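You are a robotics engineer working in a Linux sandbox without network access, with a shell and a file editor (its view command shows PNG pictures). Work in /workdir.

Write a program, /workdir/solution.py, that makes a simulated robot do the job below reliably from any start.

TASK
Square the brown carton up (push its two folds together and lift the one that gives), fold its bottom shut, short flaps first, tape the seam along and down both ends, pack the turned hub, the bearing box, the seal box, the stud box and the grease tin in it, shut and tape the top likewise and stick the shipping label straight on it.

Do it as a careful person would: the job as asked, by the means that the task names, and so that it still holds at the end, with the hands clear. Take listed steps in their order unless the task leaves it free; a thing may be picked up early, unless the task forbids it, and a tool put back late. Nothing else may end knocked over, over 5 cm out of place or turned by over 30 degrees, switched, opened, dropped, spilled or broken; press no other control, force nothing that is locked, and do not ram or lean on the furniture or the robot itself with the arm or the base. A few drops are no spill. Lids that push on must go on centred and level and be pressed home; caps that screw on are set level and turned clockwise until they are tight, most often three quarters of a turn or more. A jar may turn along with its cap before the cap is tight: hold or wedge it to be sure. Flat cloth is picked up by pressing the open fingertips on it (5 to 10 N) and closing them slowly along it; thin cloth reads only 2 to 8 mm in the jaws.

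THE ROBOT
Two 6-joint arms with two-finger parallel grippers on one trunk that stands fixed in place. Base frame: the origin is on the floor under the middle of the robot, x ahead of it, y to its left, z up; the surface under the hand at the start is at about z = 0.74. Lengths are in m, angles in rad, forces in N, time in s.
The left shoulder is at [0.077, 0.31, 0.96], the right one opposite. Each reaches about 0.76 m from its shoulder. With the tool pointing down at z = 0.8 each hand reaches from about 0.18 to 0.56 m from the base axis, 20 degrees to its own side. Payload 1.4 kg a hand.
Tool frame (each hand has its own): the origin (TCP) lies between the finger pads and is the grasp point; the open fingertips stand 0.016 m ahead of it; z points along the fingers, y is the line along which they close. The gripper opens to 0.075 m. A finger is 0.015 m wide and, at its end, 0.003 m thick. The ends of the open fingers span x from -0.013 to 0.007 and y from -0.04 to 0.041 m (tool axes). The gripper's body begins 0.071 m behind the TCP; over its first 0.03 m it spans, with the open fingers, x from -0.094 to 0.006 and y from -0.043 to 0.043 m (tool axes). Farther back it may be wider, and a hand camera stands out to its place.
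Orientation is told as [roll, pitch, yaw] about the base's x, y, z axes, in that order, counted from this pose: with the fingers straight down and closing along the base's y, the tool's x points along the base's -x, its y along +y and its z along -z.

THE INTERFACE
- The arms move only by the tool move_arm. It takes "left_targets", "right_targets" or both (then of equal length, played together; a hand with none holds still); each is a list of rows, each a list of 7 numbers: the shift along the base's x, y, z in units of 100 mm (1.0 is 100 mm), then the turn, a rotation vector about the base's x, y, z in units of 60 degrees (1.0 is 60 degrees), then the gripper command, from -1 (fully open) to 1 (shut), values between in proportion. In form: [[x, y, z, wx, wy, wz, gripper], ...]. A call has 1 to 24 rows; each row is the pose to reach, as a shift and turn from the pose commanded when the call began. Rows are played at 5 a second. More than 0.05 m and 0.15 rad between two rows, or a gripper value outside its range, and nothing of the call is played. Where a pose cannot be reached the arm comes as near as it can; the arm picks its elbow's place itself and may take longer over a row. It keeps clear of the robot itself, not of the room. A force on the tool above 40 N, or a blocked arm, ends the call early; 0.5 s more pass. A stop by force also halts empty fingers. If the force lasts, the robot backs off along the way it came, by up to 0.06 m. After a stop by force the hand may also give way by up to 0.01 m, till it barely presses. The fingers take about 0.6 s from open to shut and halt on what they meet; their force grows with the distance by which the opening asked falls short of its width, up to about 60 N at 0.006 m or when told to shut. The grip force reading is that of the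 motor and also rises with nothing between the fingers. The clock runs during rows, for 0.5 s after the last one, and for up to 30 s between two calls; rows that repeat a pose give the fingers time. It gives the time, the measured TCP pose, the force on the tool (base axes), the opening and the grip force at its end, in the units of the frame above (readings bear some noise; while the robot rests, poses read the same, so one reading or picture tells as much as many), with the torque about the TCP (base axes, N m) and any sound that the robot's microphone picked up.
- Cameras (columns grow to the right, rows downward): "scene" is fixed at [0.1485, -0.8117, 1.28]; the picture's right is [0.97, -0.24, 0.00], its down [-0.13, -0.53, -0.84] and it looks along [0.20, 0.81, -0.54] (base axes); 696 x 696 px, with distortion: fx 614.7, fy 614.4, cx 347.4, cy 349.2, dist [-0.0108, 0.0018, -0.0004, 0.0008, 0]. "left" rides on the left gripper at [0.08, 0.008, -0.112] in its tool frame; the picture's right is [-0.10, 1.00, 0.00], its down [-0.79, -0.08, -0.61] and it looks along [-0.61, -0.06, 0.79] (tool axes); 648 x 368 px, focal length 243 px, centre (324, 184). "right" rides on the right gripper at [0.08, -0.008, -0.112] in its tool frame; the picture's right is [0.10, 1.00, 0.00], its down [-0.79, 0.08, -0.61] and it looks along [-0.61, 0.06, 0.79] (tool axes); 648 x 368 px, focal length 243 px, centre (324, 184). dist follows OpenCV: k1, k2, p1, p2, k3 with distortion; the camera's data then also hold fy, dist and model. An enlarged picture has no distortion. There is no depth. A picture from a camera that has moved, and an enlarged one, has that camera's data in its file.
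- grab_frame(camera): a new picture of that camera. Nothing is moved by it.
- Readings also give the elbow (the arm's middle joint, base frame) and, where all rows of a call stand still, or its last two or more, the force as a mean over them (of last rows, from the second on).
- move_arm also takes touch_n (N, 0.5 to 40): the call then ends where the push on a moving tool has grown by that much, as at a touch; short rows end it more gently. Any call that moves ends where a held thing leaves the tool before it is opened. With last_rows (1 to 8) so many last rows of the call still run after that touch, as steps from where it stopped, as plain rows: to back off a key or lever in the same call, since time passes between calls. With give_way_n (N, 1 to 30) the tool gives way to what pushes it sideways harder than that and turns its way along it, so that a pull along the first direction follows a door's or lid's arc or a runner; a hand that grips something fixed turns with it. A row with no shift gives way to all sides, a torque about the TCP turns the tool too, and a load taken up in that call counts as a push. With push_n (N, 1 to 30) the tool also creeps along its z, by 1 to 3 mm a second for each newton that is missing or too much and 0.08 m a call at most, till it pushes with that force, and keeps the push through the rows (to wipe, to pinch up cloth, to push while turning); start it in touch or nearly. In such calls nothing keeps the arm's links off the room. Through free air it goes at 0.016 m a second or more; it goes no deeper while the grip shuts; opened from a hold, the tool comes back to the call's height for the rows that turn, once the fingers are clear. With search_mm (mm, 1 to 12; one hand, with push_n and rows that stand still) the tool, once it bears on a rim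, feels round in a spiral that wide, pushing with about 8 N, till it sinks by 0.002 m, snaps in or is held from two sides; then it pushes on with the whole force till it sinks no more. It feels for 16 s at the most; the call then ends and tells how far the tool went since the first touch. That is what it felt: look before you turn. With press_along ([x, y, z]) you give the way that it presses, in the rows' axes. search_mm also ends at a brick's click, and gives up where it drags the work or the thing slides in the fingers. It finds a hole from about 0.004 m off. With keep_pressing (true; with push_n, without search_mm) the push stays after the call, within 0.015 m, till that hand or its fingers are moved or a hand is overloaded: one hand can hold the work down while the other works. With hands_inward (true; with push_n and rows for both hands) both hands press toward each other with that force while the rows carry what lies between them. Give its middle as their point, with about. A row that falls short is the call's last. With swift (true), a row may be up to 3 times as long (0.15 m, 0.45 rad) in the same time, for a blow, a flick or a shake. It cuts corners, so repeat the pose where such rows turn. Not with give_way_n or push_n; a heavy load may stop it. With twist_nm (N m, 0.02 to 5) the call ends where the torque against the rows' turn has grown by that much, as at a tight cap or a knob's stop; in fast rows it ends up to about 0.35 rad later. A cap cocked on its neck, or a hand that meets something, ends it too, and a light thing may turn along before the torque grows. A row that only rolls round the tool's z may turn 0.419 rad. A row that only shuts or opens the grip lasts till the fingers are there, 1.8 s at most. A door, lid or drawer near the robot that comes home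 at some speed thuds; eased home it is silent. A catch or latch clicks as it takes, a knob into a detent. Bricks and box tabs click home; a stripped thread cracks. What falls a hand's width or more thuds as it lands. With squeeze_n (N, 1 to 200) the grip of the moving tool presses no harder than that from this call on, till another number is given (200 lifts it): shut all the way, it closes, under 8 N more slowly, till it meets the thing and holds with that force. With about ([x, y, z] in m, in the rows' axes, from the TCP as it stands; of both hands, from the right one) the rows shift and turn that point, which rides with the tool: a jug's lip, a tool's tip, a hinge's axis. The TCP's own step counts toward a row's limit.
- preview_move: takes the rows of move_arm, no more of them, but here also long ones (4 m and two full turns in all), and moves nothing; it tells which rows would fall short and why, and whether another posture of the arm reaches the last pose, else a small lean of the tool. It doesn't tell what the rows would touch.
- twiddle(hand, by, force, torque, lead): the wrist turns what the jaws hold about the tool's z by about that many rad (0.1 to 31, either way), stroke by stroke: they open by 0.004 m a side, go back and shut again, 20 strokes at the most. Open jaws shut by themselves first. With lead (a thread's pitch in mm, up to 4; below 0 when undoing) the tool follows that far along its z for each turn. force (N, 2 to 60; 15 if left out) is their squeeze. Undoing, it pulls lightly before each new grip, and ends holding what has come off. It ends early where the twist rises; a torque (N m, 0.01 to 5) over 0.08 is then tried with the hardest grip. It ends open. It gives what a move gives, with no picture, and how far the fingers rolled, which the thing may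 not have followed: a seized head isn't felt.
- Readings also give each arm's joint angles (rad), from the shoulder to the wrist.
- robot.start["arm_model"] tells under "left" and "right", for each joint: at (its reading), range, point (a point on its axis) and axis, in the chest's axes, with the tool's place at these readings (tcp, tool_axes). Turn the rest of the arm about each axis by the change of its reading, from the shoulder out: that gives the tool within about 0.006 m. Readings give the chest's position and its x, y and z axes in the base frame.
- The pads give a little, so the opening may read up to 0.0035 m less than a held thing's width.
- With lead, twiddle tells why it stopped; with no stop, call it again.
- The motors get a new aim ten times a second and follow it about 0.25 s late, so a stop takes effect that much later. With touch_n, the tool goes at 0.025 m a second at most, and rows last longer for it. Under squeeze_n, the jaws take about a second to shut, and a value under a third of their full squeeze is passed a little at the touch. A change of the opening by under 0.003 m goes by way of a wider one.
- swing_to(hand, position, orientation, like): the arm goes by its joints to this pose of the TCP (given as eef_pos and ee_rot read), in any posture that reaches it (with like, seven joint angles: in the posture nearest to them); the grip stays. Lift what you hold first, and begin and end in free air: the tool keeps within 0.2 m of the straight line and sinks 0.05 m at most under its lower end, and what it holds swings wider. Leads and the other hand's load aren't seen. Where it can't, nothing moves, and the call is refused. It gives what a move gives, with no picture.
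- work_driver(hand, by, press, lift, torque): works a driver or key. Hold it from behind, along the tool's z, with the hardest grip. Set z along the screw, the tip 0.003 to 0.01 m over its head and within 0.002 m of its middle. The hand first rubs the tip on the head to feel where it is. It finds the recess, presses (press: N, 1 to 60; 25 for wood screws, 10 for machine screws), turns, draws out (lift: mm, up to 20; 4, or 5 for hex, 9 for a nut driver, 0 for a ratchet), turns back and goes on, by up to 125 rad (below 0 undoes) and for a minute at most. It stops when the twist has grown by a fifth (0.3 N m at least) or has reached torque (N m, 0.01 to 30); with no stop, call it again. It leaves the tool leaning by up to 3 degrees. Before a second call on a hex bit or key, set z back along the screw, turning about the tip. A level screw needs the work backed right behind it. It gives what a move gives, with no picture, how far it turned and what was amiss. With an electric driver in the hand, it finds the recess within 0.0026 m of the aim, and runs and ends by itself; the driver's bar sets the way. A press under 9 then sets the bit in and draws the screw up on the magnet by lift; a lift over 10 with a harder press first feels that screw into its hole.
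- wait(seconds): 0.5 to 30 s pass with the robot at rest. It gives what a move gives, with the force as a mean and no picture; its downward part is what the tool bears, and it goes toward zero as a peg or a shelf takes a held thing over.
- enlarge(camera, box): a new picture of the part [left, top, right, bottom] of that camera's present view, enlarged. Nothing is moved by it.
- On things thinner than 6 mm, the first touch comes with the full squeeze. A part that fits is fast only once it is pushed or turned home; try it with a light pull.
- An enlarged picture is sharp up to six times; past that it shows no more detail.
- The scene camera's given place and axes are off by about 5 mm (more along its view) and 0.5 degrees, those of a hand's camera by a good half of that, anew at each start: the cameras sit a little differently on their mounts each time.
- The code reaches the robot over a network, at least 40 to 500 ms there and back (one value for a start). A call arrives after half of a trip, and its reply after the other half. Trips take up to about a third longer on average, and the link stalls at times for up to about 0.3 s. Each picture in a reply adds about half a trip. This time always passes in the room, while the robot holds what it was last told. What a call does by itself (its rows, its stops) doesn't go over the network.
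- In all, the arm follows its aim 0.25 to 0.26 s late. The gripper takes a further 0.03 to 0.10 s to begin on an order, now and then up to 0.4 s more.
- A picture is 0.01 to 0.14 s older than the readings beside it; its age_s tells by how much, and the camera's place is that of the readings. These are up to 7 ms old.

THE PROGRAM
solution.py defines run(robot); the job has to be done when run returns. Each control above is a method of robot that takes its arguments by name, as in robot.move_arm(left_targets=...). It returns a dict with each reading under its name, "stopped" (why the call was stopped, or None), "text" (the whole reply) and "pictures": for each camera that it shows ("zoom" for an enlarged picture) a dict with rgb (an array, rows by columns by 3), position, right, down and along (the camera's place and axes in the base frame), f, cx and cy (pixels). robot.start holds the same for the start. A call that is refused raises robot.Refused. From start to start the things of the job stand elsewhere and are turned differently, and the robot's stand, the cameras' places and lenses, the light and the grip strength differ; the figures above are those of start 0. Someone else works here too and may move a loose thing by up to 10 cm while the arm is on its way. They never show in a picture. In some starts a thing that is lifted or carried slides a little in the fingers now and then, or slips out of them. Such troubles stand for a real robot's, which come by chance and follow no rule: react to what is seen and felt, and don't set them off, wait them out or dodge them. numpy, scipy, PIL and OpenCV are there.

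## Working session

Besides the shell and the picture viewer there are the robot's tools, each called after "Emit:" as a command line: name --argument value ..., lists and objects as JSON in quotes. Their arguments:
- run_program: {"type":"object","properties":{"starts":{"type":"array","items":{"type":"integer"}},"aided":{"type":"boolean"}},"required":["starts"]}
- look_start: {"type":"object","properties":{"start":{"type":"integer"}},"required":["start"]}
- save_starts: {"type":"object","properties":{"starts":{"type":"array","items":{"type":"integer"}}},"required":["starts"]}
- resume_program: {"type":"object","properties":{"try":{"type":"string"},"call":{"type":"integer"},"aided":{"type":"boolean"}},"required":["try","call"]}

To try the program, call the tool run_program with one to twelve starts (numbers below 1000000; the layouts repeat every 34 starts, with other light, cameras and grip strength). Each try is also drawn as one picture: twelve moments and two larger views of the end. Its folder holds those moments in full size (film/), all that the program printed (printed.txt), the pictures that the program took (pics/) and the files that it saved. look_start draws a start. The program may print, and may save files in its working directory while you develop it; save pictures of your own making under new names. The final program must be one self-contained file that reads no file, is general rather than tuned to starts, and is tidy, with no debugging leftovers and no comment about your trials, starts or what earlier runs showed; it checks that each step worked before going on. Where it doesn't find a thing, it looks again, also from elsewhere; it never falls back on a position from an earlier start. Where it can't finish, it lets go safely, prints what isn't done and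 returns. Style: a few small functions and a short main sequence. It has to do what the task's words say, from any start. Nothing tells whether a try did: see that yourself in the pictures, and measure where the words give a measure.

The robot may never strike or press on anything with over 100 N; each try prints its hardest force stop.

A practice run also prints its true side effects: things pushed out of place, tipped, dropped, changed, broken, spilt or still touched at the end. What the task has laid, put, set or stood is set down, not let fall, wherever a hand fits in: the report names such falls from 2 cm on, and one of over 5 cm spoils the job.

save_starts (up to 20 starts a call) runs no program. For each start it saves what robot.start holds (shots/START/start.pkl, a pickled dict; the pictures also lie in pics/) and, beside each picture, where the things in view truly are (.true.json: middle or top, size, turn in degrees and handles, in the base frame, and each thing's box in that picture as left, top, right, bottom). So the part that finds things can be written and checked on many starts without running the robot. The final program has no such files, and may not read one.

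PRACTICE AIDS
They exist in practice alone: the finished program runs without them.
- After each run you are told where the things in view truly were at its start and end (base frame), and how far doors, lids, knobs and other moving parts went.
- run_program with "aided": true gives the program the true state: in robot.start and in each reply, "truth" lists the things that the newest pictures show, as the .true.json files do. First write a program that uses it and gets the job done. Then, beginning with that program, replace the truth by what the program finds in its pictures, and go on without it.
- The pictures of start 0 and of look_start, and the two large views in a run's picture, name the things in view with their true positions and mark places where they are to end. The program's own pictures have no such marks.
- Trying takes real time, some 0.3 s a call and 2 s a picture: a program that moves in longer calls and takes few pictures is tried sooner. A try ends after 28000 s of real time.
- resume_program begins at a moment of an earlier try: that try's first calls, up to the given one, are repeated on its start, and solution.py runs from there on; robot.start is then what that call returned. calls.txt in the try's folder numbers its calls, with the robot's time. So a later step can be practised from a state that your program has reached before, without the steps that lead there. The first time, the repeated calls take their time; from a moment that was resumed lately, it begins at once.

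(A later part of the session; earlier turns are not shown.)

```bash
cd /workdir && wc -l dev/*.py && cat mk.sh && cat dev/core.py
```

```text
   318 dev/box.py
   280 dev/core.py
    82 dev/dbg.py
     5 dev/dev_run.py
    35 dev/e.py
    15 dev/e1.py
    13 dev/e2.py
    55 dev/e3.py
    19 dev/e_cal.py
    37 dev/e_long.py
    22 dev/e_prev.py
    24 dev/e_short.py
     6 dev/e_sq.py
    17 dev/e_survey.py
     8 dev/exp1.py
   229 dev/eyes.py
   218 dev/goods.py
    19 dev/ik.py
    92 dev/label.py
   152 dev/look.py
    46 dev/main.py
    91 dev/plan.py
   184 dev/rig.py
   142 dev/see.py
   102 dev/shapes.py
    74 dev/st.py
   200 dev/tape.py
    50 dev/truth.py
    18 dev/util.py
  2553 total
#!/bin/bash
# usage: mk.sh [main part]  (dev build; default dev_run.py)
cd /workdir/dev; cat core.py eyes.py rig.py shapes.py look.py see.py dbg.py box.py tape.py goods.py label.py plan.py main.py ${1:-dev_run.py} > ../solution.py; python3 -m py_compile ../solution.py && python3 -m pyflakes ../solution.py 2>/dev/null | grep undefined; date
from collections import namedtuple
from contextlib import suppress
from copy import copy

import numpy as np
import cv2
from scipy.ndimage import map_coordinates, uniform_filter1d
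from scipy.sparse.csgraph import shortest_path
from scipy.spatial import ConvexHull
from scipy.spatial.transform import Rotation as Rot

TABLE = 0.74
DOWN = np.diag([-1.0, 1.0, -1.0])
X, Y, Z = np.eye(3)
OPEN, SHUT = -1.0, 1.0
FINGERTIP, WRIST, NO_LOAD = 0.016 * Z, 0.0437 * X + 0.1665 * Z, (0.0, np.zeros(3))
Aim = namedtuple('Aim', 'at R grip push', defaults=(None, None, None, np.zeros(3)))
Block = namedtuple('Block', 'at R half')
GRID = np.mgrid[-1:1:7j, -1:1:5j, -1:1:3j].reshape(3, -1).T
STIFFNESS, MOST_GIVE = np.array([80.0, 80.0, 80.0, 10.0, 10.0, 10.0]), 0.095


def vec(*a):
    return np.array(a, float)


def unit(v):
    return np.asarray(v, float) / np.linalg.norm(v)


def turn(axis, degrees):
    return Rot.from_rotvec(unit(axis) * np.radians(degrees)).as_matrix()


def rotvec(matrix):
    return Rot.from_matrix(matrix).as_rotvec()


def facing(heading, lean, roll=0.0):
    """Tool axes: fingers leaning from straight down toward a heading, rolled about themselves (degrees)."""
    return turn(Z, heading) @ turn(Y, -lean) @ turn(Z, roll) @ DOWN


def heading(v):
    return np.degrees(np.arctan2(v[1], v[0]))


def sincos(degrees):
    return np.sin(np.radians(degrees)), np.cos(np.radians(degrees))


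def gap(balls, blocks):
    """The least distance between balls (x, y, z, radius) and blocks."""
    at, R, half = map(np.array, zip(*blocks))
    beyond = np.abs((balls[:, :3] - at[:, None]) @ R) - half[:, None]
    return float((np.linalg.norm(np.maximum(beyond, 0), axis=2) - balls[:, 3]).min())


def clearance(blocks, others):
    """The least distance between two sets of blocks."""
    dots = lambda some: np.pad(np.vstack([at + (GRID * half) @ R.T for at, R, half in some]), ((0, 0), (0, 1)))
    return min(gap(dots(blocks), others), gap(dots(others), blocks))


def best_of(choices, ease, enough):
    """The first choice that is easy enough, or else the easiest; and its ease."""
    best, found = -np.inf, None
    for choice in choices:
        least = enough
        for value in ease(choice):
            least = min(least, value)
            if least <= best:
                break
        if least > best:
            best, found = least, choice
        if best >= enough:
            break
    return found, best


class Spot:
    """A place on the table with a heading: u runs along it (a), v to its left (n), z up."""

    def __init__(self, at, degrees):
        self.at, self.heading, self.R = vec(at[0], at[1], TABLE), float(degrees), turn(Z, degrees)
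        self.a, self.n = self.R[:, 0], self.R[:, 1]

    def __call__(self, u=0.0, v=0.0, z=0.0):
        return self.at + self.R @ (u, v, z)

    def block(self, size, u=0.0, v=0.0):
        return Block(self(u, v, size[2] / 2), self.R, vec(*size) / 2)

    def moved(self, u=0.0, v=0.0, degrees=0.0):
        return Spot(self(u, v), self.heading + degrees)

    def off(self, other):
        """How far apart two spots are, counting a turn by what it does 0.1 m from the middle."""
        return np.linalg.norm(self.at - other.at) + 0.1 * np.linalg.norm(self.a - other.a)

    def toward(self, other, share):
        return Spot(self.at + share * (other.at - self.at), self.heading + share * (other.heading - self.heading))


def jaws(width):
    """Gripper command for an opening in metres."""
    return float(np.clip(1 - 2 * width / 0.075, -1, 1))


def hand_balls(width):
    """Balls that fill a hand, in its own axes; the last two are the fingertips."""
    body = [(-0.044, 0, -0.167, 0.038), (-0.044, 0, -0.125, 0.034), (0.08, 0, -0.112, 0.019), (0.035, 0, -0.112, 0.012)]
    body += [(x, y, -0.086, 0.02) for x in (-0.077, -0.044, -0.011) for y in (-0.026, 0.026)]
    fingers = ((-0.06, 0.01, -0.06, 0.015), (-0.012, 0.01, -0.055, 0.016), (-0.03, 0.005, -0.03, 0.011),
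               (-0.005, 0.003, -0.02, 0.011), (-0.003, -0.003, 0.009, 0.007))
    return np.array(body + [(x, side * (width / 2 + out), z, r) for x, out, z, r in fingers for side in (1, -1)])


class Arm:
    """One arm: its readings, the pose last commanded and its kinematics."""

    def __init__(self, name, start):
        self.name = name
        model = start['arm_model'][name]
        real = [0, 1, 3, 4, 5, 6]
        chest, axes = vec(*start['chest position']), np.array(start['chest axes']).T
        self.zero = np.array(model['at'])[real]
        self.limits = np.array(model['range'])[real]
        self.points = np.array(model['point'])[real] @ axes.T + chest
        self.axes = np.array([unit(a) for a in np.array(model['axis'])[real] @ axes.T])
        self.home = (axes @ model['tcp'] + chest,
                     Rot.from_matrix(axes @ np.array(model['tool_axes']).T).as_matrix())
        self.shoulder = vec(*self.points[0, :2], self.points[1, 2])
        self.offset, self.shift = np.zeros(6), np.zeros(3)
        self.read(start)
        self.tip, self.load, self.held, self.trim = FINGERTIP, NO_LOAD, np.zeros((0, 4)), np.zeros(6)
        self.reset(jaws(self.width))

    def read(self, reply):
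        get = lambda key: np.array(reply[self.name + '_' + key], float)
        self.told = get('eef_pos'), Rot.from_euler('xyz', get('ee_rot')).as_matrix() @ DOWN
        self.force, self.width = get('force'), float(get('width'))
        self.q = get('joint angles')[[0, 1, 3, 4, 5, 6]]
        self.p, self.R = self.turned(self.told[0] + self.shift, self.told[1], self.q, self.offset)

    def chain(self, q):
        """Tool pose, and each joint's point and axis, at these joint angles."""
        R, t, points, axes = np.eye(3), np.zeros(3), [], []
        for point, axis, angle in zip(self.points, self.axes, q - self.zero):
            points.append(R @ point + t)
            axes.append(R @ axis)
            step = cv2.Rodrigues(axis * angle)[0]
            t = t + R @ (point - step @ point)
            R = R @ step
        return R @ self.home[0] + t, R @ self.home[1], np.array(points), np.array(axes)

    @property
    def ends(self):
        """The true angles at which the joints' readings reach their limits."""
        return self.limits + self.offset[:, None]

    def levers(self, q):
        """How the tool shifts and turns with each joint."""
        p, _, points, axes = self.chain(q)
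        return np.cross(axes, p - points).T, axes.T

    def turned(self, p, R, q, by):
        """A pose near the joint angles q, after the joints have turned by so much."""
        (here, faced), (there, turned) = self.chain(q)[:2], self.chain(q + by)[:2]
        return p + there - here, turned @ faced.T @ R

    def solve(self, p, R):
        """Joint angles for a pose, and how far (rad) the nearest joint stays from its end."""
        x, z = R[:, 0], R[:, 2]
        wrist = p - R @ WRIST - self.shoulder
        swing = np.arctan2(wrist[1], wrist[0])
        out = vec(np.cos(swing), np.sin(swing), 0)
        pitch = np.arctan2(-z[2], z @ out)
        far, high = wrist @ out - 0.0738 * np.cos(pitch) - 0.02, wrist[2] + 0.0738 * np.sin(pitch)
        stretch = (far ** 2 + high ** 2 - 0.264 ** 2 - 0.2522 ** 2) / (2 * 0.264 * 0.2522)
        bend = np.arccos(np.clip(stretch, -1, 1))
        upper = np.arctan2(high, far) + np.arctan2(0.2522 * np.sin(bend), 0.264 + 0.2522 * np.cos(bend))
        side = np.sin(pitch) * out + np.cos(pitch) * Z
        mirror = np.sign(self.axes[0, 2])
        q = vec(mirror * swing, np.pi / 2 - upper, bend + 0.2402, pitch + upper - bend - 0.2402,
                np.pi / 2 - mirror * np.arcsin(np.clip(z @ np.cross(Z, out), -1, 1)),
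                mirror * np.arctan2(np.cross(x, side) @ z, -side @ x))
        room = min((q - self.ends[:, 0]).min(), (self.ends[:, 1] - q).min(), bend - self.offset[2] - 0.15)
        return q, float(room if stretch < 1 else 1 - stretch - 0.15)

    def balls(self, q, grip):
        """Balls that fill the arm and what it holds; the last two are the fingertips."""
        p, R, points, _ = self.chain(q)
        wrist = p - R @ WRIST
        links = np.vstack([np.linspace(points[2], points[3], 5), (points[3] + points[4]) / 2, wrist + 0.065 * unit(points[4] - wrist)])
        hand = np.vstack([self.held, hand_balls(0.0375 * (1 - grip))])
        return np.vstack([np.c_[links, [0.04] * 6 + [0.034]], np.c_[p + hand[:, :3] @ R.T, hand[:, 3]]])

    def body(self, q, grip):
        """The same balls, with those of the upper arm before them."""
        points = self.chain(q)[2]
        return np.vstack([np.c_[np.linspace(points[1], points[2], 6)[:5], np.full(5, 0.04)], self.balls(q, grip)])

    def confined(self, q, margin=0.0):
        return np.clip(q, *(self.ends + (margin, -margin)).T)

    def reachable(self, aim):
        """The aim with the tool turned as little as it takes to bring it within reach."""
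        R = aim.R
        for _ in range(40):
            p = aim.at - R @ self.tip
            q, room = self.solve(p, R)
            if room >= 0.03:
                break
            if q[2] - self.offset[2] < 0.43:
                R = turn(np.cross(R[:, 2], aim.at - self.shoulder), 2) @ R
            else:
                R = self.chain(self.confined(q, 0.035))[1]
        return aim._replace(R=R)

    def tool(self, aim):
        """The tool's pose for an aim of the working tip."""
        return aim.at - aim.R @ self.tip, aim.R

    def command(self, aim):
        """The pose to command for an aim, allowing for the joints' offsets and how they give under load and push."""
        p, R = self.tool(aim)
        q = self.confined(self.solve(p, R)[0])
        points, axes = self.chain(q)[2:]
        loads = ((self.load[0] * Z, p + R @ self.load[1]), (aim.push, aim.at))
        give = sum(np.cross(axes, at - points) @ force for force, at in loads) / STIFFNESS
        give = give / max(np.linalg.norm(give @ np.cross(axes, p - points)) / MOST_GIVE, 1)
        p, R = self.turned(p, R, q, self.confined(q + give, 0.015) - self.offset - q)
        return p - self.shift + self.trim[:3], Rot.from_rotvec(self.trim[3:]).as_matrix() @ R

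    def work_with(self, tip, load=NO_LOAD, held=()):
        """From now on aims place this point of the tool; load is a weight and where it hangs, held its balls."""
        self.aim = self.aim._replace(at=self.aim.at + self.aim.R @ (tip - self.tip))
        self.tip, self.load, self.held = tip, load, np.reshape(held, (-1, 4))

    def reset(self, grip):
        self.aim, self.sent = Aim(self.at, self.R, grip), self.told

    @property
    def at(self):
        return self.p + self.R @ self.tip


class Camera:
    """A picture with the place of the camera that took it."""

    def __init__(self, picture):
        self.rgb = np.asarray(picture['rgb'])
        self.at = np.array(picture['position'], float)
        axes = np.array([picture[k] for k in ('right', 'down', 'along')], float).T
        self.R = Rot.from_matrix(axes).as_matrix()
        self.K = np.array([[picture['f'], 0, picture['cx']],
                           [0, picture.get('fy', picture['f']), picture['cy']], [0, 0, 1.0]])
        self.dist = np.array(picture.get('dist', np.zeros(5)), float)

    def project(self, points):
        points = np.asarray(points, float)
        c = (points.reshape(-1, 3) - self.at) @ self.R
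        x, y = (c[:, :2] / np.maximum(c[:, 2:], 1e-4)).T
        k1, k2, p1, p2, k3 = self.dist
        r2 = np.minimum(x * x + y * y, 4.0)
        gain = 1 + r2 * (k1 + r2 * (k2 + r2 * k3))
        u = x * gain + 2 * p1 * x * y + p2 * (r2 + 2 * x * x)
        v = y * gain + p1 * (r2 + 2 * y * y) + 2 * p2 * x * y
        uv = np.c_[u, v] * np.diag(self.K)[:2] + self.K[:2, 2] - 0.5
        return uv.reshape(points.shape[:-1] + (2,))

    def rays(self, pixels):
        pixels = np.asarray(pixels, float).reshape(-1, 1, 2) + 0.5
        flat = cv2.undistortPoints(pixels, self.K, self.dist).reshape(-1, 2)
        return np.c_[flat, np.ones(len(flat))] @ self.R.T

    def on_plane(self, pixels, z):
        rays = self.rays(pixels)
        return self.at + rays * ((z - self.at[2]) / rays[:, 2])[:, None]
```

```bash
cd /workdir && cat dev/rig.py
```

```text
class Stuck(Exception):
    """A step that cannot be done."""


class Upset(Stuck):
    """A step that went amiss and may be tried again."""


def blend(a, b, share):
    """The aim that share of the way from aim a to aim b."""
    R = Rot.from_rotvec(share * rotvec(b.R @ a.R.T)).as_matrix() @ a.R
    return Aim(a.at + share * (b.at - a.at), R, b.grip, a.push + share * (b.push - a.push))


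def after(last, aim):
    """An aim in which what was left out stays as it was."""
    return Aim(*(old if new is None else new for old, new in zip(last, aim)))


def steps_between(a, b, speed, spin):
    """How many rows it takes from one pose to another."""
    return int(np.ceil(5 * max(np.linalg.norm(b[0] - a[0]) / speed,
                               np.linalg.norm(rotvec(b[1] @ a[1].T)) / spin, 0.01)))


class Rig:
    """Both arms and the cameras."""

    def __init__(self, robot):
        self.robot = robot
        self.left, self.right = Arm('left', robot.start), Arm('right', robot.start)
        self.arms = (self.left, self.right)
        self.reply, self.eyes, self.goods, self.grasp = robot.start, Eyes(robot, self.arms), {}, None
        self.blocks = {'table': Block(vec(0.6, 0, TABLE - 0.1), np.eye(3), vec(0.4, 1, 0.1)),
                       'bench': Block(vec(0, 0, 0.77), np.eye(3), vec(0.165, 0.48, 0.1))}

    def note(self, reply):
        self.reply = reply
        for arm in self.arms:
            arm.read(reply)
        return reply

    def play(self, aims, **options):
        """Play equally many aims for one or both arms as rows; a call that ends early is an upset."""
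        rows, last = {arm: [] for arm in aims}, {arm: arm.sent for arm in aims}
        for step in zip(*aims.values()):
            step = [arm.reachable(aim) for arm, aim in zip(aims, step)]
            sent = {arm: arm.command(aim) for arm, aim in zip(aims, step)}
            count = max(steps_between(last[arm], sent[arm], 0.245, 0.74) for arm in aims)
            for arm, aim in zip(aims, step):
                ends = [Aim(*pose, aim.grip, aim.push) for pose in (last[arm], sent[arm])]
                rows[arm] += [(blend(*ends, (k + 1) / count), aim) for k in range(count)]
            last = sent
        for first in range(0, len(rows[arm]), 24):
            targets = {arm.name + '_targets': [
                [*((row.at - arm.sent[0]) * 10).tolist(), *(rotvec(row.R @ arm.sent[1].T) / np.radians(60)).tolist(),
                 row.grip] for row, _ in part[first:first + 24]] for arm, part in rows.items()}
            reply = self.note(self.robot.move_arm(**targets, **options))
            for arm, part in rows.items():
                row, arm.aim = part[first:first + 24][-1]
                arm.sent = row[:2]
                self.trace(arm, reply)  # DEV
            trouble = reply['stopped'] or next((key for key in reply if 'out of reach' in key or 'leant on' in key), None)
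            if trouble:
                for arm in rows:
                    self.relax(arm)
                raise Upset(trouble)

    def relax(self, arm):
        """Command an arm to stand where it is, so that the next rows start from a known pose."""
        with suppress(self.robot.Refused):
            angles = Rot.from_matrix(arm.told[1] @ DOWN).as_euler('xyz')
            told = arm.told
            self.note(self.robot.swing_to(hand=arm.name, position=arm.told[0].tolist(), orientation=angles.tolist(),
                                          like=np.insert(arm.q, 2, 0).tolist()))
        arm.reset(arm.aim.grip)
        arm.sent, arm.trim = told, np.zeros(6)
        self.trace(arm, self.reply)  # DEV

    def follow(self, paths, speed=0.2, spin=0.7, hold=0, **options):
        """Move arms together in straight lines through equally many aims each."""
        aims = {arm: [arm.aim] for arm in paths}
        for step in zip(*paths.values()):
            legs = {arm: (aims[arm][-1], after(aims[arm][-1], to)) for arm, to in zip(paths, step)}
            count = max(steps_between(arm.command(a), arm.command(b), speed, spin) for arm, (a, b) in legs.items())
            for arm, (a, b) in legs.items():
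                aims[arm] += [blend(a, b, (k + 1) / count) for k in range(count)]
        self.play({arm: part[1:] + part[-1:] * hold for arm, part in aims.items()}, **options)

    def others(self, but=()):
        return [block for name, block in self.blocks.items() if name not in but]

    def ease(self, arm, aim, blocks):
        """How freely an arm stands at an aim: the room of its joints (rad) or of its body (dm), whichever is less."""
        q, room = arm.solve(*arm.tool(aim))
        if room < 0:
            return room
        sent = arm.solve(*arm.command(aim))[0] if aim.push.any() else q - arm.offset
        return min(room, 10 * gap(arm.balls(q, aim.grip)[:-2], blocks), 10 * gap(arm.balls(sent, aim.grip), [self.blocks['bench']]))

    def easiest(self, arm, styles, aims, blocks, enough):
        """Of several styles, each of which gives some aims, the first easy enough or else the easiest; and its ease."""
        return best_of(styles, lambda style: (self.ease(arm, aim, blocks) for aim in aims(style)), enough)

    def partner(self, arm, margin=0.0):
        """Blocks that fill the other arm."""
        other = self.arms[arm is self.left]
        balls = other.body(other.q, SHUT)[1:len(other.held) + 22:2]
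        return [Block(ball[:3], np.eye(3), np.full(3, ball[3] + margin)) for ball in balls]

    def apart(self, *aims):
        """How far (dm) the two arms stay from each other at their aims."""
        left, right = (arm.body(arm.solve(*arm.tool(aim))[0], aim.grip) for arm, aim in zip(self.arms, aims))
        return 10 * (np.linalg.norm(left[:, None, :3] - right[:, :3], axis=2) - left[:, 3:] - right[:, 3]).min()

    def route(self, arm, goal, margin):
        """Joint angles that lead an arm round the known things and the other arm to a goal."""
        blocks = self.others() + self.partner(arm, margin)
        ends = (arm.aim, goal)
        vias = [arm.reachable(aim._replace(at=aim.at + up * Z - back * aim.R[:, 2]))
                for aim in ends for up, back in ((0.05, 0), (0.11, 0), (0.18, 0), (0.02, 0.06), (0.1, 0.08))]
        vias += [Aim(arm.shoulder + (x, y, 0.08), facing(np.degrees(np.arctan2(y, x)), 35))
                 for x, y in ((0.36, 0), (0.3, -0.2), (0.3, 0.2))]
        nodes = np.array([arm.confined(arm.solve(*arm.tool(aim))[0], 0.03) for aim in (*ends, *vias)])
        room = lambda q: gap(arm.balls(q, goal.grip), blocks)
        need = np.minimum([room(q) - 0.003 for q in nodes[:2]], 0.025)
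        cost = np.linalg.norm((nodes[:, None] - nodes) * (2, 2, 2, 1, 1, 0.5), axis=2) + 0.2
        tried = set()
        while True:
            before = shortest_path(cost, indices=1, return_predecessors=True)[1]
            way = [0]
            while way[-1] != 1:
                way.append(before[way[-1]])
            fresh = [leg for leg in zip(way, way[1:]) if leg not in tried]
            if not fresh:
                return nodes[way]
            for i, j in fresh:
                tried |= {(i, j), (j, i)}
                steps = np.linspace(nodes[i], nodes[j], int(cost[i, j] / 0.1) + 2)
                wanted = np.min([need[k] + 0.06 * np.linalg.norm(steps - nodes[k], axis=1) for k in (0, 1)], axis=0)
                lack = (np.minimum(wanted, 0.025) - [room(q) for q in steps]).max()
                cost[i, j] = cost[j, i] = cost[i, j] + 2000 * max(lack, 0)

    def travel(self, goals):
        """Move arms through free air, one after the other and by their joints, which keeps the way within reach."""
        goals = {arm: arm.reachable(after(arm.aim, goal)) for arm, goal in goals.items()}
        crowded = lambda arm: -gap(arm.balls(arm.solve(*arm.tool(goals[arm]))[0], SHUT), self.partner(arm))
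        for arm in sorted(goals, key=crowded):
            goal = goals[arm]
            for margin in (0.01, 0.04, 0.07):
                way = self.route(arm, goal, margin)
                poses = [arm.chain(q)[:2] for a, b in zip(way, way[1:])
                         for q in np.linspace(a, b, int(np.abs((b - a) * (1.4, 1.4, 1.4, 1, 1, 1)).max() / 0.13) + 2)[1:]]
                arm.trim = np.zeros(6)
                try:
                    self.play({arm: [Aim(p + R @ arm.tip, R, goal.grip) for p, R in poses[:-1]] + [goal]})
                    break
                except Upset as trouble:
                    if margin > 0.05 or 'out of reach' not in str(trouble):
                        raise

    def go(self, arm, at=None, R=None, grip=None, push=np.zeros(3), **options):
        self.follow({arm: [Aim(at, R, grip, push)]}, **options)

    def shift(self, arm, by, **options):
        self.go(arm, arm.aim.at + by, **options)

    def steer(self, arm, *ways):
        """Allow, in the next moves, for how far an arm has strayed along directions in which nothing holds it."""
        arm.trim = arm.trim + 0.7 * np.r_[sum(((arm.aim.at - arm.at) @ way) * way for way in ways), np.zeros(3)]

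    def settle(self, *arms, within=0.0015, tries=3):
        """Take out sag and friction, so that arms in free air stand where they were sent."""
        for _ in range(tries):
            off = {arm: np.r_[arm.tool(arm.aim)[0] - arm.p, rotvec(arm.aim.R @ arm.R.T)] for arm in arms}
            off = {arm: error for arm, error in off.items()
                   if np.linalg.norm(error[:3]) > within or np.linalg.norm(error[3:]) > 0.025}
            if not off:
                return
            for arm, error in off.items():
                arm.trim = arm.trim + 0.8 * error
            self.play({arm: [arm.aim] for arm in off})
```

```bash
cd /workdir && cat dev/box.py
```

```text
def park(rig, *arms):
    homes = {arm: Aim(arm.shoulder + (0.3, 0.2 * arm.shoulder[1], 0.06), facing(0, 20), OPEN) for arm in arms}
    rig.travel({arm: home for arm, home in homes.items() if np.linalg.norm(arm.at - home.at) > 0.03})


def arrive(rig, goals):
    """Bring the hands near the carton and make sure that it still stands where it stood."""
    before = rig.carton.spot
    rig.travel(goals)
    if see_carton(rig).spot.off(before) > 0.025:
        raise Upset('the carton has been moved')
    return rig.carton


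def withdraw(rig):
    """Draw the hands back and up from whatever they touch; a hand that has lost its load counts as empty."""
    for arm in rig.arms:
        if not len(arm.held) or arm.load[0] and arm.width < 0.008:
            arm.work_with(FINGERTIP)
            rig.grasp = rig.grasp if arm is rig.left else None
        back = arm.at + 0.01 * Z - 0.04 * arm.R[:, 2] * (not len(arm.held))
        with suppress(Upset):
            rig.follow({arm: [Aim(arm.at), Aim(back), Aim(back + 0.06 * Z)]}, speed=0.08)


def until(rig, task, done, step, tries=5):
    """Repeat a step till it has done its work."""
    for _ in range(tries):
        if done():
            return
        try:
            step()
        except Upset as trouble:
            log('note', task, trouble)  # DEV
            withdraw(rig)
            see_carton(rig, rig.carton, *rig.carton.variants())
    if not done():
        raise Stuck(f'could not {task}')


def drag_flat(rig, goal):
    """Slide the flat carton under two fingertips."""
    L, R = rig.arms
    flat, holds = rig.carton.base, {L: (-0.06, facing(-50, 35)), R: (0.17, facing(15, 25))}
    pull = lambda u: 2.5 * (goal(u) - flat(u)) / max(np.linalg.norm(goal(u) - flat(u)), 0.02)
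    aims = lambda spot, z, press=0, drag=0: {
        arm: Aim(spot(u, 0, z), faced, SHUT, drag * pull(u) - press * Z) for arm, (u, faced) in holds.items()}
    both = lambda steps, **how: rig.follow({arm: [step[arm] for step in steps] for arm in holds}, **how)
    flat = arrive(rig, aims(flat, 0.06)).base
    both([aims(flat, 0.03)])
    rig.settle(L, R)
    both([aims(flat, 0.013), aims(flat, 0.013, 6)], speed=0.06, hold=1)
    both([aims(flat.toward(goal, s), 0.013, 6, 1) for s in np.linspace(0, 1, 6)], speed=0.07, hold=1)
    both([aims(goal, 0.013, 6), aims(goal, 0.016), aims(goal, 0.07)], speed=0.1)
    see_carton(rig, flat_carton(goal), flat_carton(flat))


def opening_hands(rig, flat, gaping):
    """How the left hand is to pin the lip and the right one to lift the fold, and how easy that is."""
    L, R = rig.arms
    near = rig.others(('table', 'carton'))
    pins = [(lean, off) for off in (15, 25, 35, 45, 55) for lean in ((38, 34, 30, 42) if gaping else (28, 24, 33))]
    pin = lambda style: facing(flat.heading + 90 - style[1], style[0], -90)
    hook = lambda lean: facing(flat.heading + 175, lean, -90)
    style, left = rig.easiest(L, pins, lambda s: [Aim(flat(0.018, -0.132, 0.02), pin(s), SHUT), Aim(flat(0.018, -0.105), pin(s), SHUT, -14 * Z)], near, 0.08)
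    lean, right = rig.easiest(R, (38, 33, 28, 23), lambda s: [Aim(flat(u, -0.03, z), hook(s), jaws(0.04)) for u, z in ((0.3, 0), (0, 0.09))], near, 0.15)
    return pin(style), hook(lean), min(left, right)


def swing_open(rig):
    """Pin the lower flap with the left hand; the right pushes the right fold in and lifts it.

    Of a flat carton only a narrow lip can be pinned, so it is opened a little. Once it gapes, it is opened fully."""
    L, R = rig.arms
    flat, wall = rig.carton.base, rig.carton.wall
    gaping = wall > 5
    arc = lambda angle, r: hinge + r * (sincos(angle)[0] * Z + sincos(angle)[1] * flat.a)
    pin, hook, ease = opening_hands(rig, flat, gaping)
    log('hook', np.degrees(np.arccos(-hook[2, 2])).round(), 'pin', np.degrees(np.arccos(-pin[2, 2])).round(), heading(pin[:, 2]).round(), round(ease, 2))  # DEV
    R.work_with(FINGERTIP - 0.02 * Y)
    hinge = flat(0.105, -0.03)
    flat = arrive(rig, {L: Aim(flat(0.018, -0.132, 0.06), pin, SHUT), R: Aim(arc(max(wall - 25, 0), 0.175) + 0.07 * Z, hook, jaws(0.04))}).base
    lip, hinge, n = flat(0.018, -0.132), flat(0.105, -0.03), flat.n
    fold = arc(max(wall - 25, 0), 0.175)
    rig.follow({L: [Aim(lip + 0.02 * Z)], R: [Aim(fold + 0.02 * Z)]}, speed=0.1)
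    rig.settle(L, R)
    if gaping:
        lip[2], hinge[2] = rig.floors
        rig.follow({L: [Aim(lip + 0.012 * Z), Aim(lip + 0.028 * n + 0.01 * Z)], R: [Aim(arc(max(wall - 25, 2), 0.175))] * 2}, speed=0.05)
        rig.settle(L, within=0.002)
        hold = lip + 0.03 * n + 0.002 * Z
        rig.go(L, hold, push=-14 * Z, speed=0.03, spin=0.15, hold=1)
    else:
        rig.follow({L: [Aim(lip, push=-2 * Z)], R: [Aim(fold, push=-2 * Z)]}, speed=0.03, hold=1)
        lip[2], hinge[2] = rig.floors = L.at[2], R.at[2]
        rig.follow({L: [Aim(lip + 0.02 * Z), Aim(lip + 0.005 * Z)], R: [Aim(arc(0, 0.175) + 0.025 * Z)] * 2}, speed=0.04)
        rig.settle(L, within=0.001)
        hold = lip + 0.028 * n + 0.002 * Z
        rig.follow({L: [Aim(lip + 0.016 * n + 0.005 * Z), Aim(lip + 0.028 * n, push=n - 3 * Z), Aim(hold, push=n - 13 * Z)]},
                   speed=0.03, spin=0.15, hold=1)
    log('lip height', 1000 * (L.at[2] - lip[2]), rig.floors)  # DEV
    flat = see_carton(rig).base
    hinge = flat(0.105, -0.03, hinge[2] - TABLE)
    inward = unit((L.at - arc(0, 0.15)) * (1, 1, 0))
    if gaping:
        steps = [(max(wall - 25, 2), 0.165, 0)] + [(angle, 0.139, 2) for angle in np.arange(max(wall - 10, 4), 66, 5)]
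        steps += [(angle, 0.135, 3) for angle in range(70, 141, 10)]
        rig.follow({L: [Aim(hold, push=-14 * Z - 0.7 * push * inward) for _, _, push in steps],
                    R: [Aim(arc(angle, r), push=push * inward) for angle, r, push in steps]}, speed=0.06, hold=1)
        shot(rig, 'max', flat(0, 0, .05))  # DEV
        rig.robot.wait(seconds=5)
        back = [arc(angle, 0.135) for angle in range(130, 69, -10)] + [arc(60, 0.15), arc(60, 0.17), arc(60, 0.2)]
    else:
        rig.follow({R: [Aim(arc(0, 0.17) + 0.02 * Z), Aim(arc(0, 0.17), push=-Z),
                        Aim(arc(0, 0.143), push=3 * inward - Z)]}, speed=0.04, hold=1)
        hinge = R.at - 0.148 * flat.a
        rig.follow({R: [Aim(arc(angle, 0.145), push=2.5 * inward) for angle in range(5, 36, 5)]}, speed=0.03, hold=5)
        shot(rig, 'gape', flat(0, 0, .05))  # DEV
        back = [arc(15, 0.148), arc(8, 0.165), arc(15, 0.18)]
    rig.follow({R: [Aim(at) for at in back], L: [Aim(hold, push=-13 * Z)] * len(back)}, speed=0.08)
    rig.follow({L: [Aim(L.at + 0.006 * Z - 0.003 * n), Aim(lip + 0.02 * Z), Aim(lip + 0.06 * Z)]}, speed=0.08)
    R.work_with(FINGERTIP)
    see_carton(rig, *map(rig.carton.opened, (75, 45, 15) if gaping else (12, 2)))


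def square(rig):
    def step():
        if rig.carton.wall <= 5 and rig.carton.base.off(rig.opening) > 0.02:
            drag_flat(rig, rig.opening)
        else:
            swing_open(rig)
    until(rig, 'square the carton up', lambda: rig.carton.wall > 62, step, 9)


class Carry:
    """A way to clamp the carton's end walls, lift it, roll it about its length and set it down as the goal shows.

    The left hand's two fingertips turn the carton; the right hand's tip is the pivot."""

    def __init__(self, rig, carton, goal):
        self.carton, self.goal, self.roll = carton, goal, 90 * (carton.standing != goal.standing)
        marks = [(0, 0.035), (1, 0.035)] + [(share, 0) for share in np.linspace(0, 1, 7)]
        middle = (carton.spot.heading + goal.spot.heading) / 2 + 180
        spins = sorted(range(-105, 121, 15), key=lambda spin: abs(spin - self.roll))
        styles = ([(0, lean, spin) for spin in spins for lean in (65, 75, 55, 88)],
                  [(middle - off, lean, spin) for off in (0, 15, 30, 45, 60) for lean in (60, 50, 70) for spin in (0, -45, 45, -90, 90)])
        near = [rig.others(['carton']) + [Block(spot(0, 0, z), spot.R, vec(0.098, 0.14, 0.14))]
                for spot, _, z in (self.place(share) for share, _ in marks)]
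        self.styles, self.ease = {}, np.inf
        for arm, choices in zip(rig.arms, styles):
            eases = lambda style: (rig.ease(arm, self.aim(arm, style, *mark), blocks) for mark, blocks in zip(marks, near))
            self.styles[arm], ease = best_of(choices, eases, 0.15)
            self.ease = min(self.ease, ease)

    def place(self, share):
        done = np.clip(1.5 * share - 0.25, 0, 1)
        sine, cosine = sincos(self.roll * done)
        height = self.carton.middle * cosine + self.goal.middle * sine + (0.025 if self.roll else 0.012) * min(1, 6 * share, 6 - 6 * share)
        return self.carton.spot.toward(self.goal.spot, done), self.roll * done, height

    def aim(self, arm, style, share, away=0.0, press=0.0):
        spot, turned, z = self.place(share)
        if arm.name == 'left':
            faced = turn(spot.a, style[2] - turned) @ facing(spot.heading, style[1])
            return Aim(spot(-LONG / 2 - away, 0, z), faced, jaws(0.06), press * spot.a)
        return Aim(spot(LONG / 2 + away, 0, z), facing(*style), SHUT, -press * spot.a)


def carry(rig, goal):
    way, force = Carry(rig, rig.carton, goal), 4.5 if rig.goods else 7
    log('carry', list(way.styles.values()), '%.2f' % way.ease)  # DEV
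    both = lambda steps, **how: rig.follow({arm: [way.aim(arm, style, *s) for s in steps] for arm, style in way.styles.items()}, **how)
    way.carton = arrive(rig, {arm: way.aim(arm, style, 0, 0.035) for arm, style in way.styles.items()})
    both([(0, 0.02)])
    rig.settle(*rig.arms)
    both([(0, 0.002), (0, 0, force)], speed=0.04, hold=1)
    try:
        both([(share, 0, force) for share in np.linspace(0, 1, 19)[1:]], speed=0.1, spin=0.5, hold=1)
        shot(rig, 'down', goal.spot(0, 0, .1))  # DEV
        both([(1, 0.002), (1, 0.035)], speed=0.05)
    except Upset as trouble:
        log('note carry', trouble)  # DEV
        withdraw(rig)
    see_carton(rig, goal, way.carton)


def bring(rig, station):
    """Have the standing carton at a station, its walls square."""
    there = lambda: rig.carton.spot.off(station) < 0.03 and abs(rig.carton.wall - 90) < 7
    until(rig, 'move the carton', there, lambda: carry(rig, rig.carton._replace(spot=station, wall=90)), 3)


def roll_over(rig, station):
    """Give the carton a quarter turn about its length, so that the side toward the robot comes up."""
    was = rig.carton.standing
    until(rig, 'turn the carton over', lambda: rig.carton.standing != was, lambda: carry(rig, rig.carton.rolled(station)), 3)


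def flap_tip(hinge, out, angle, lever):
    """A point on a flap that is folded inward by an angle."""
    sine, cosine = sincos(angle)
    return hinge + lever * (cosine * Z - sine * out)


def short_aim(carton, arm, style, angle, effort=0.85, lever=0.06):
    """The aim for a fingertip on a short flap at an angle; it pushes inward, or outward if the effort is negative."""
    out, (sine, cosine) = carton.spot.a * (-1 if arm.name == 'left' else 1), sincos(angle)
    force = effort * (angle * effort >= 0) * min(2.5 + 0.058 * abs(angle), 7)
    faced = facing(heading(-out) + style[0], np.interp(angle, (0, 135), (style[1], 30)) if effort >= 0 else style[1] - 18, style[2])
    return Aim(flap_tip(carton.spot(0, 0.008, carton.rim) + 0.107 * out, out, angle, lever), faced, SHUT, -force * (cosine * out + sine * Z))


def short_styles(rig, carton, poses=((-25,), (30,), (70,), (140,))):
    near = rig.others(['carton']) + [carton.spot.block((LONG - 0.01, WIDE - 0.01, carton.rim - 0.05))]
    return {arm: rig.easiest(arm, [(off, lean, roll) for off in offs for lean in (55, 45, 35) for roll in (0, -20, 20)],
                             lambda style: [short_aim(carton, arm, style, *pose) for pose in poses], near, 0.06)
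            for arm, offs in zip(rig.arms, ((0, 10, 20), (0, -10, -20, -30, -40)))}


def work_short(rig, start, ready, bend, dwell, leave, outcomes):
    """Bend both short flaps at once, so that the pushes cancel, and keep them bent for a while."""
    styles = short_styles(rig, rig.carton, [ready] + bend[::2])
    log('fold', list(styles.values()))  # DEV
    aims = lambda pose: {arm: short_aim(rig.carton, arm, style, *pose) for arm, (style, _) in styles.items()}
    both = lambda poses, **how: rig.follow({arm: [aims(pose)[arm] for pose in poses] for arm in rig.arms}, **how)
    arrive(rig, aims(start))
    both([ready], speed=0.12)
    rig.settle(*rig.arms)
    both(bend, speed=0.06, spin=0.3, hold=1)
    rig.robot.wait(seconds=dwell)
    shot(rig, 'max', rig.carton.spot(0, 0, .1))  # DEV
    both(leave, speed=0.1)
    see_carton(rig, *(rig.carton.bent((1, 3), angle) for angle in outcomes))


def fold_short(rig):
    """The short flaps spring back, so they are folded well past level."""
    bring(rig, rig.folding)
    first = min(rig.carton.flaps[1], rig.carton.flaps[3], 0)
    work_short(rig, (first - 15, 0, 0.11), (first - 25,), [(angle,) for angle in (*np.arange(first, 55, 15), 60, 80, 100, 120, 140)],
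               6, [(120, 0), (90, 0), (60, 0), (30, 0), (15, 0, 0.1)], (88, 60, 20))


def spread_short(rig):
    """Bend the short flaps outward, so that a hand fits in."""
    bring(rig, rig.folding)
    first, idle = max(rig.carton.flaps[1], rig.carton.flaps[3], 0), -1e-3
    work_short(rig, (first + 20, idle, 0.11), (first + 30, idle), [(angle, -0.6) for angle in np.linspace(first, -80, 6)],
               2, [(-50, idle), (-20, idle), (10, idle), (10, idle, 0.11)], (-35, -10))


def long_aim(hinge, out, style, angle, lever=0.06):
    aside = np.interp(angle, (50, 90), (0, 0.025)) * np.cross(Z, out)
    faced = facing(heading(-out) + style[0], np.interp(angle, (0, 70), (style[1], 42)), style[2])
    return Aim(flap_tip(hinge, out, angle, lever) + aside, faced, SHUT)


def long_styles(rig, carton):
    near = rig.others(['carton']) + [carton.spot.block((LONG - 0.01, WIDE - 0.01, carton.middle))]
    aims = lambda side: lambda style: [long_aim(carton.spot(0, 0.08 * side, carton.rim), side * carton.spot.n, style, angle) for angle in (-25, 30, 90)]
    styles = [(off, lean, roll) for off in (45, 55, 65, 35) for lean in (55, 45, 65) for roll in (0, -20, 20)]
    return {arm: rig.easiest(arm, styles, aims(side), near, 0.06) for arm, side in zip(rig.arms, (1, -1))}


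def fold_long(rig):
    """Crease the far flap while the right hand backs the carton, then the near one while the left holds it down."""
    L, R = rig.arms
    bring(rig, rig.taping)
    styles, box = long_styles(rig, rig.carton), rig.carton.spot
    log('fold', list(styles.values()))  # DEV
    n, outs = box.n, {L: box.n, R: -box.n}
    hinges_of = lambda carton: {arm: carton.spot(0, 0, carton.rim + 0.003) + 0.08 * out for arm, out in outs.items()}
    aim = lambda arm, *pose: long_aim(hinges[arm], outs[arm], styles[arm][0], *pose)
    backing = lambda *pose: aim(R, *pose)._replace(R=facing(box.heading + 110, 55))

    def fold(worker, helper, hold, give, angle):
        out, force, lever, start = outs[worker], 4.5, 0.055, hinges[worker] - (helper.at @ n) * n
        for _ in range(8):
            sine, cosine = sincos(angle)
            hinge = lambda: start + (helper.at @ n) * n - give * (0.3 + 0.7 * cosine) * out
            hinges[worker] = hinge()
            rig.follow({worker: [aim(worker, min(angle + 22, 90), lever)._replace(push=-force * (cosine * out + sine * Z))],
                        helper: [hold._replace(push=hold.push + force * cosine * out)]}, speed=0.06, hold=1)
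            reach = worker.at - hinge()
            before, angle = angle, max(np.degrees(np.arctan2(-reach @ out, reach[2])), 0)
            log('note %.0f %.0f r%.3f' % (angle, force, np.hypot(reach @ out, reach[2])))  # DEV
            if angle > 80:
                return
            force = min(force + (2 if angle < before + 10 else 0.8), 13)
            lever = np.clip(lever + 0.6 * (0.058 - np.hypot(reach @ out, reach[2])), 0.035, 0.068)

    hinges, (near, far) = hinges_of(rig.carton), np.clip(rig.carton.flaps[[0, 2]], 0, 55)
    hinges = hinges_of(arrive(rig, {L: aim(L, far - 15, 0.11), R: backing(-50, 0.05)}))
    rig.follow({L: [aim(L, far - 25)], R: [backing(-45, 0.035)]}, speed=0.12)
    rig.settle(L, R)
    sine, cosine = sincos(far)
    rig.follow({L: [aim(L, far, 0.055)._replace(push=-2 * (cosine * n + sine * Z))],
                R: [backing(near, 0.025)._replace(push=2 * cosine * n)]}, speed=0.05, hold=1)
    hinges[L] = hinges[L] + ((R.at - R.aim.at) @ n) * n
    fold(L, R, Aim(R.aim.at), 0.014, far)
    hinges[R] = hinges[L] - 0.16 * n
    pin = aim(L, 90)._replace(at=L.at, push=-(13 if rig.carton.flaps[4] > 45 else 10) * Z)
    rig.follow({L: [pin] * 2, R: [backing(-40, 0.045), aim(R, near - 15)]}, speed=0.08)
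    fold(R, L, pin, 0.006, near)
    rig.robot.wait(seconds=4)
    shot(rig, 'folded', box(0, 0, .15), .35)  # DEV
    rig.follow({arm: [aim(arm, *pose) for pose in ((75,), (50,), (20, 0.1))] for arm in rig.arms}, speed=0.1)
    see_carton(rig, *(rig.carton.bent((0, 2), angles) for angles in ((50, 50), (10, 50), (10, 10))))


def fold_shorts(rig):
    until(rig, 'fold the short flaps', lambda: min(rig.carton.flaps[[1, 3]]) > 79, lambda: fold_short(rig), 4)


def fold_longs(rig):
    until(rig, 'fold the long flaps', lambda: min(rig.carton.flaps[[0, 2]]) > 41, lambda: fold_long(rig), 4)
```

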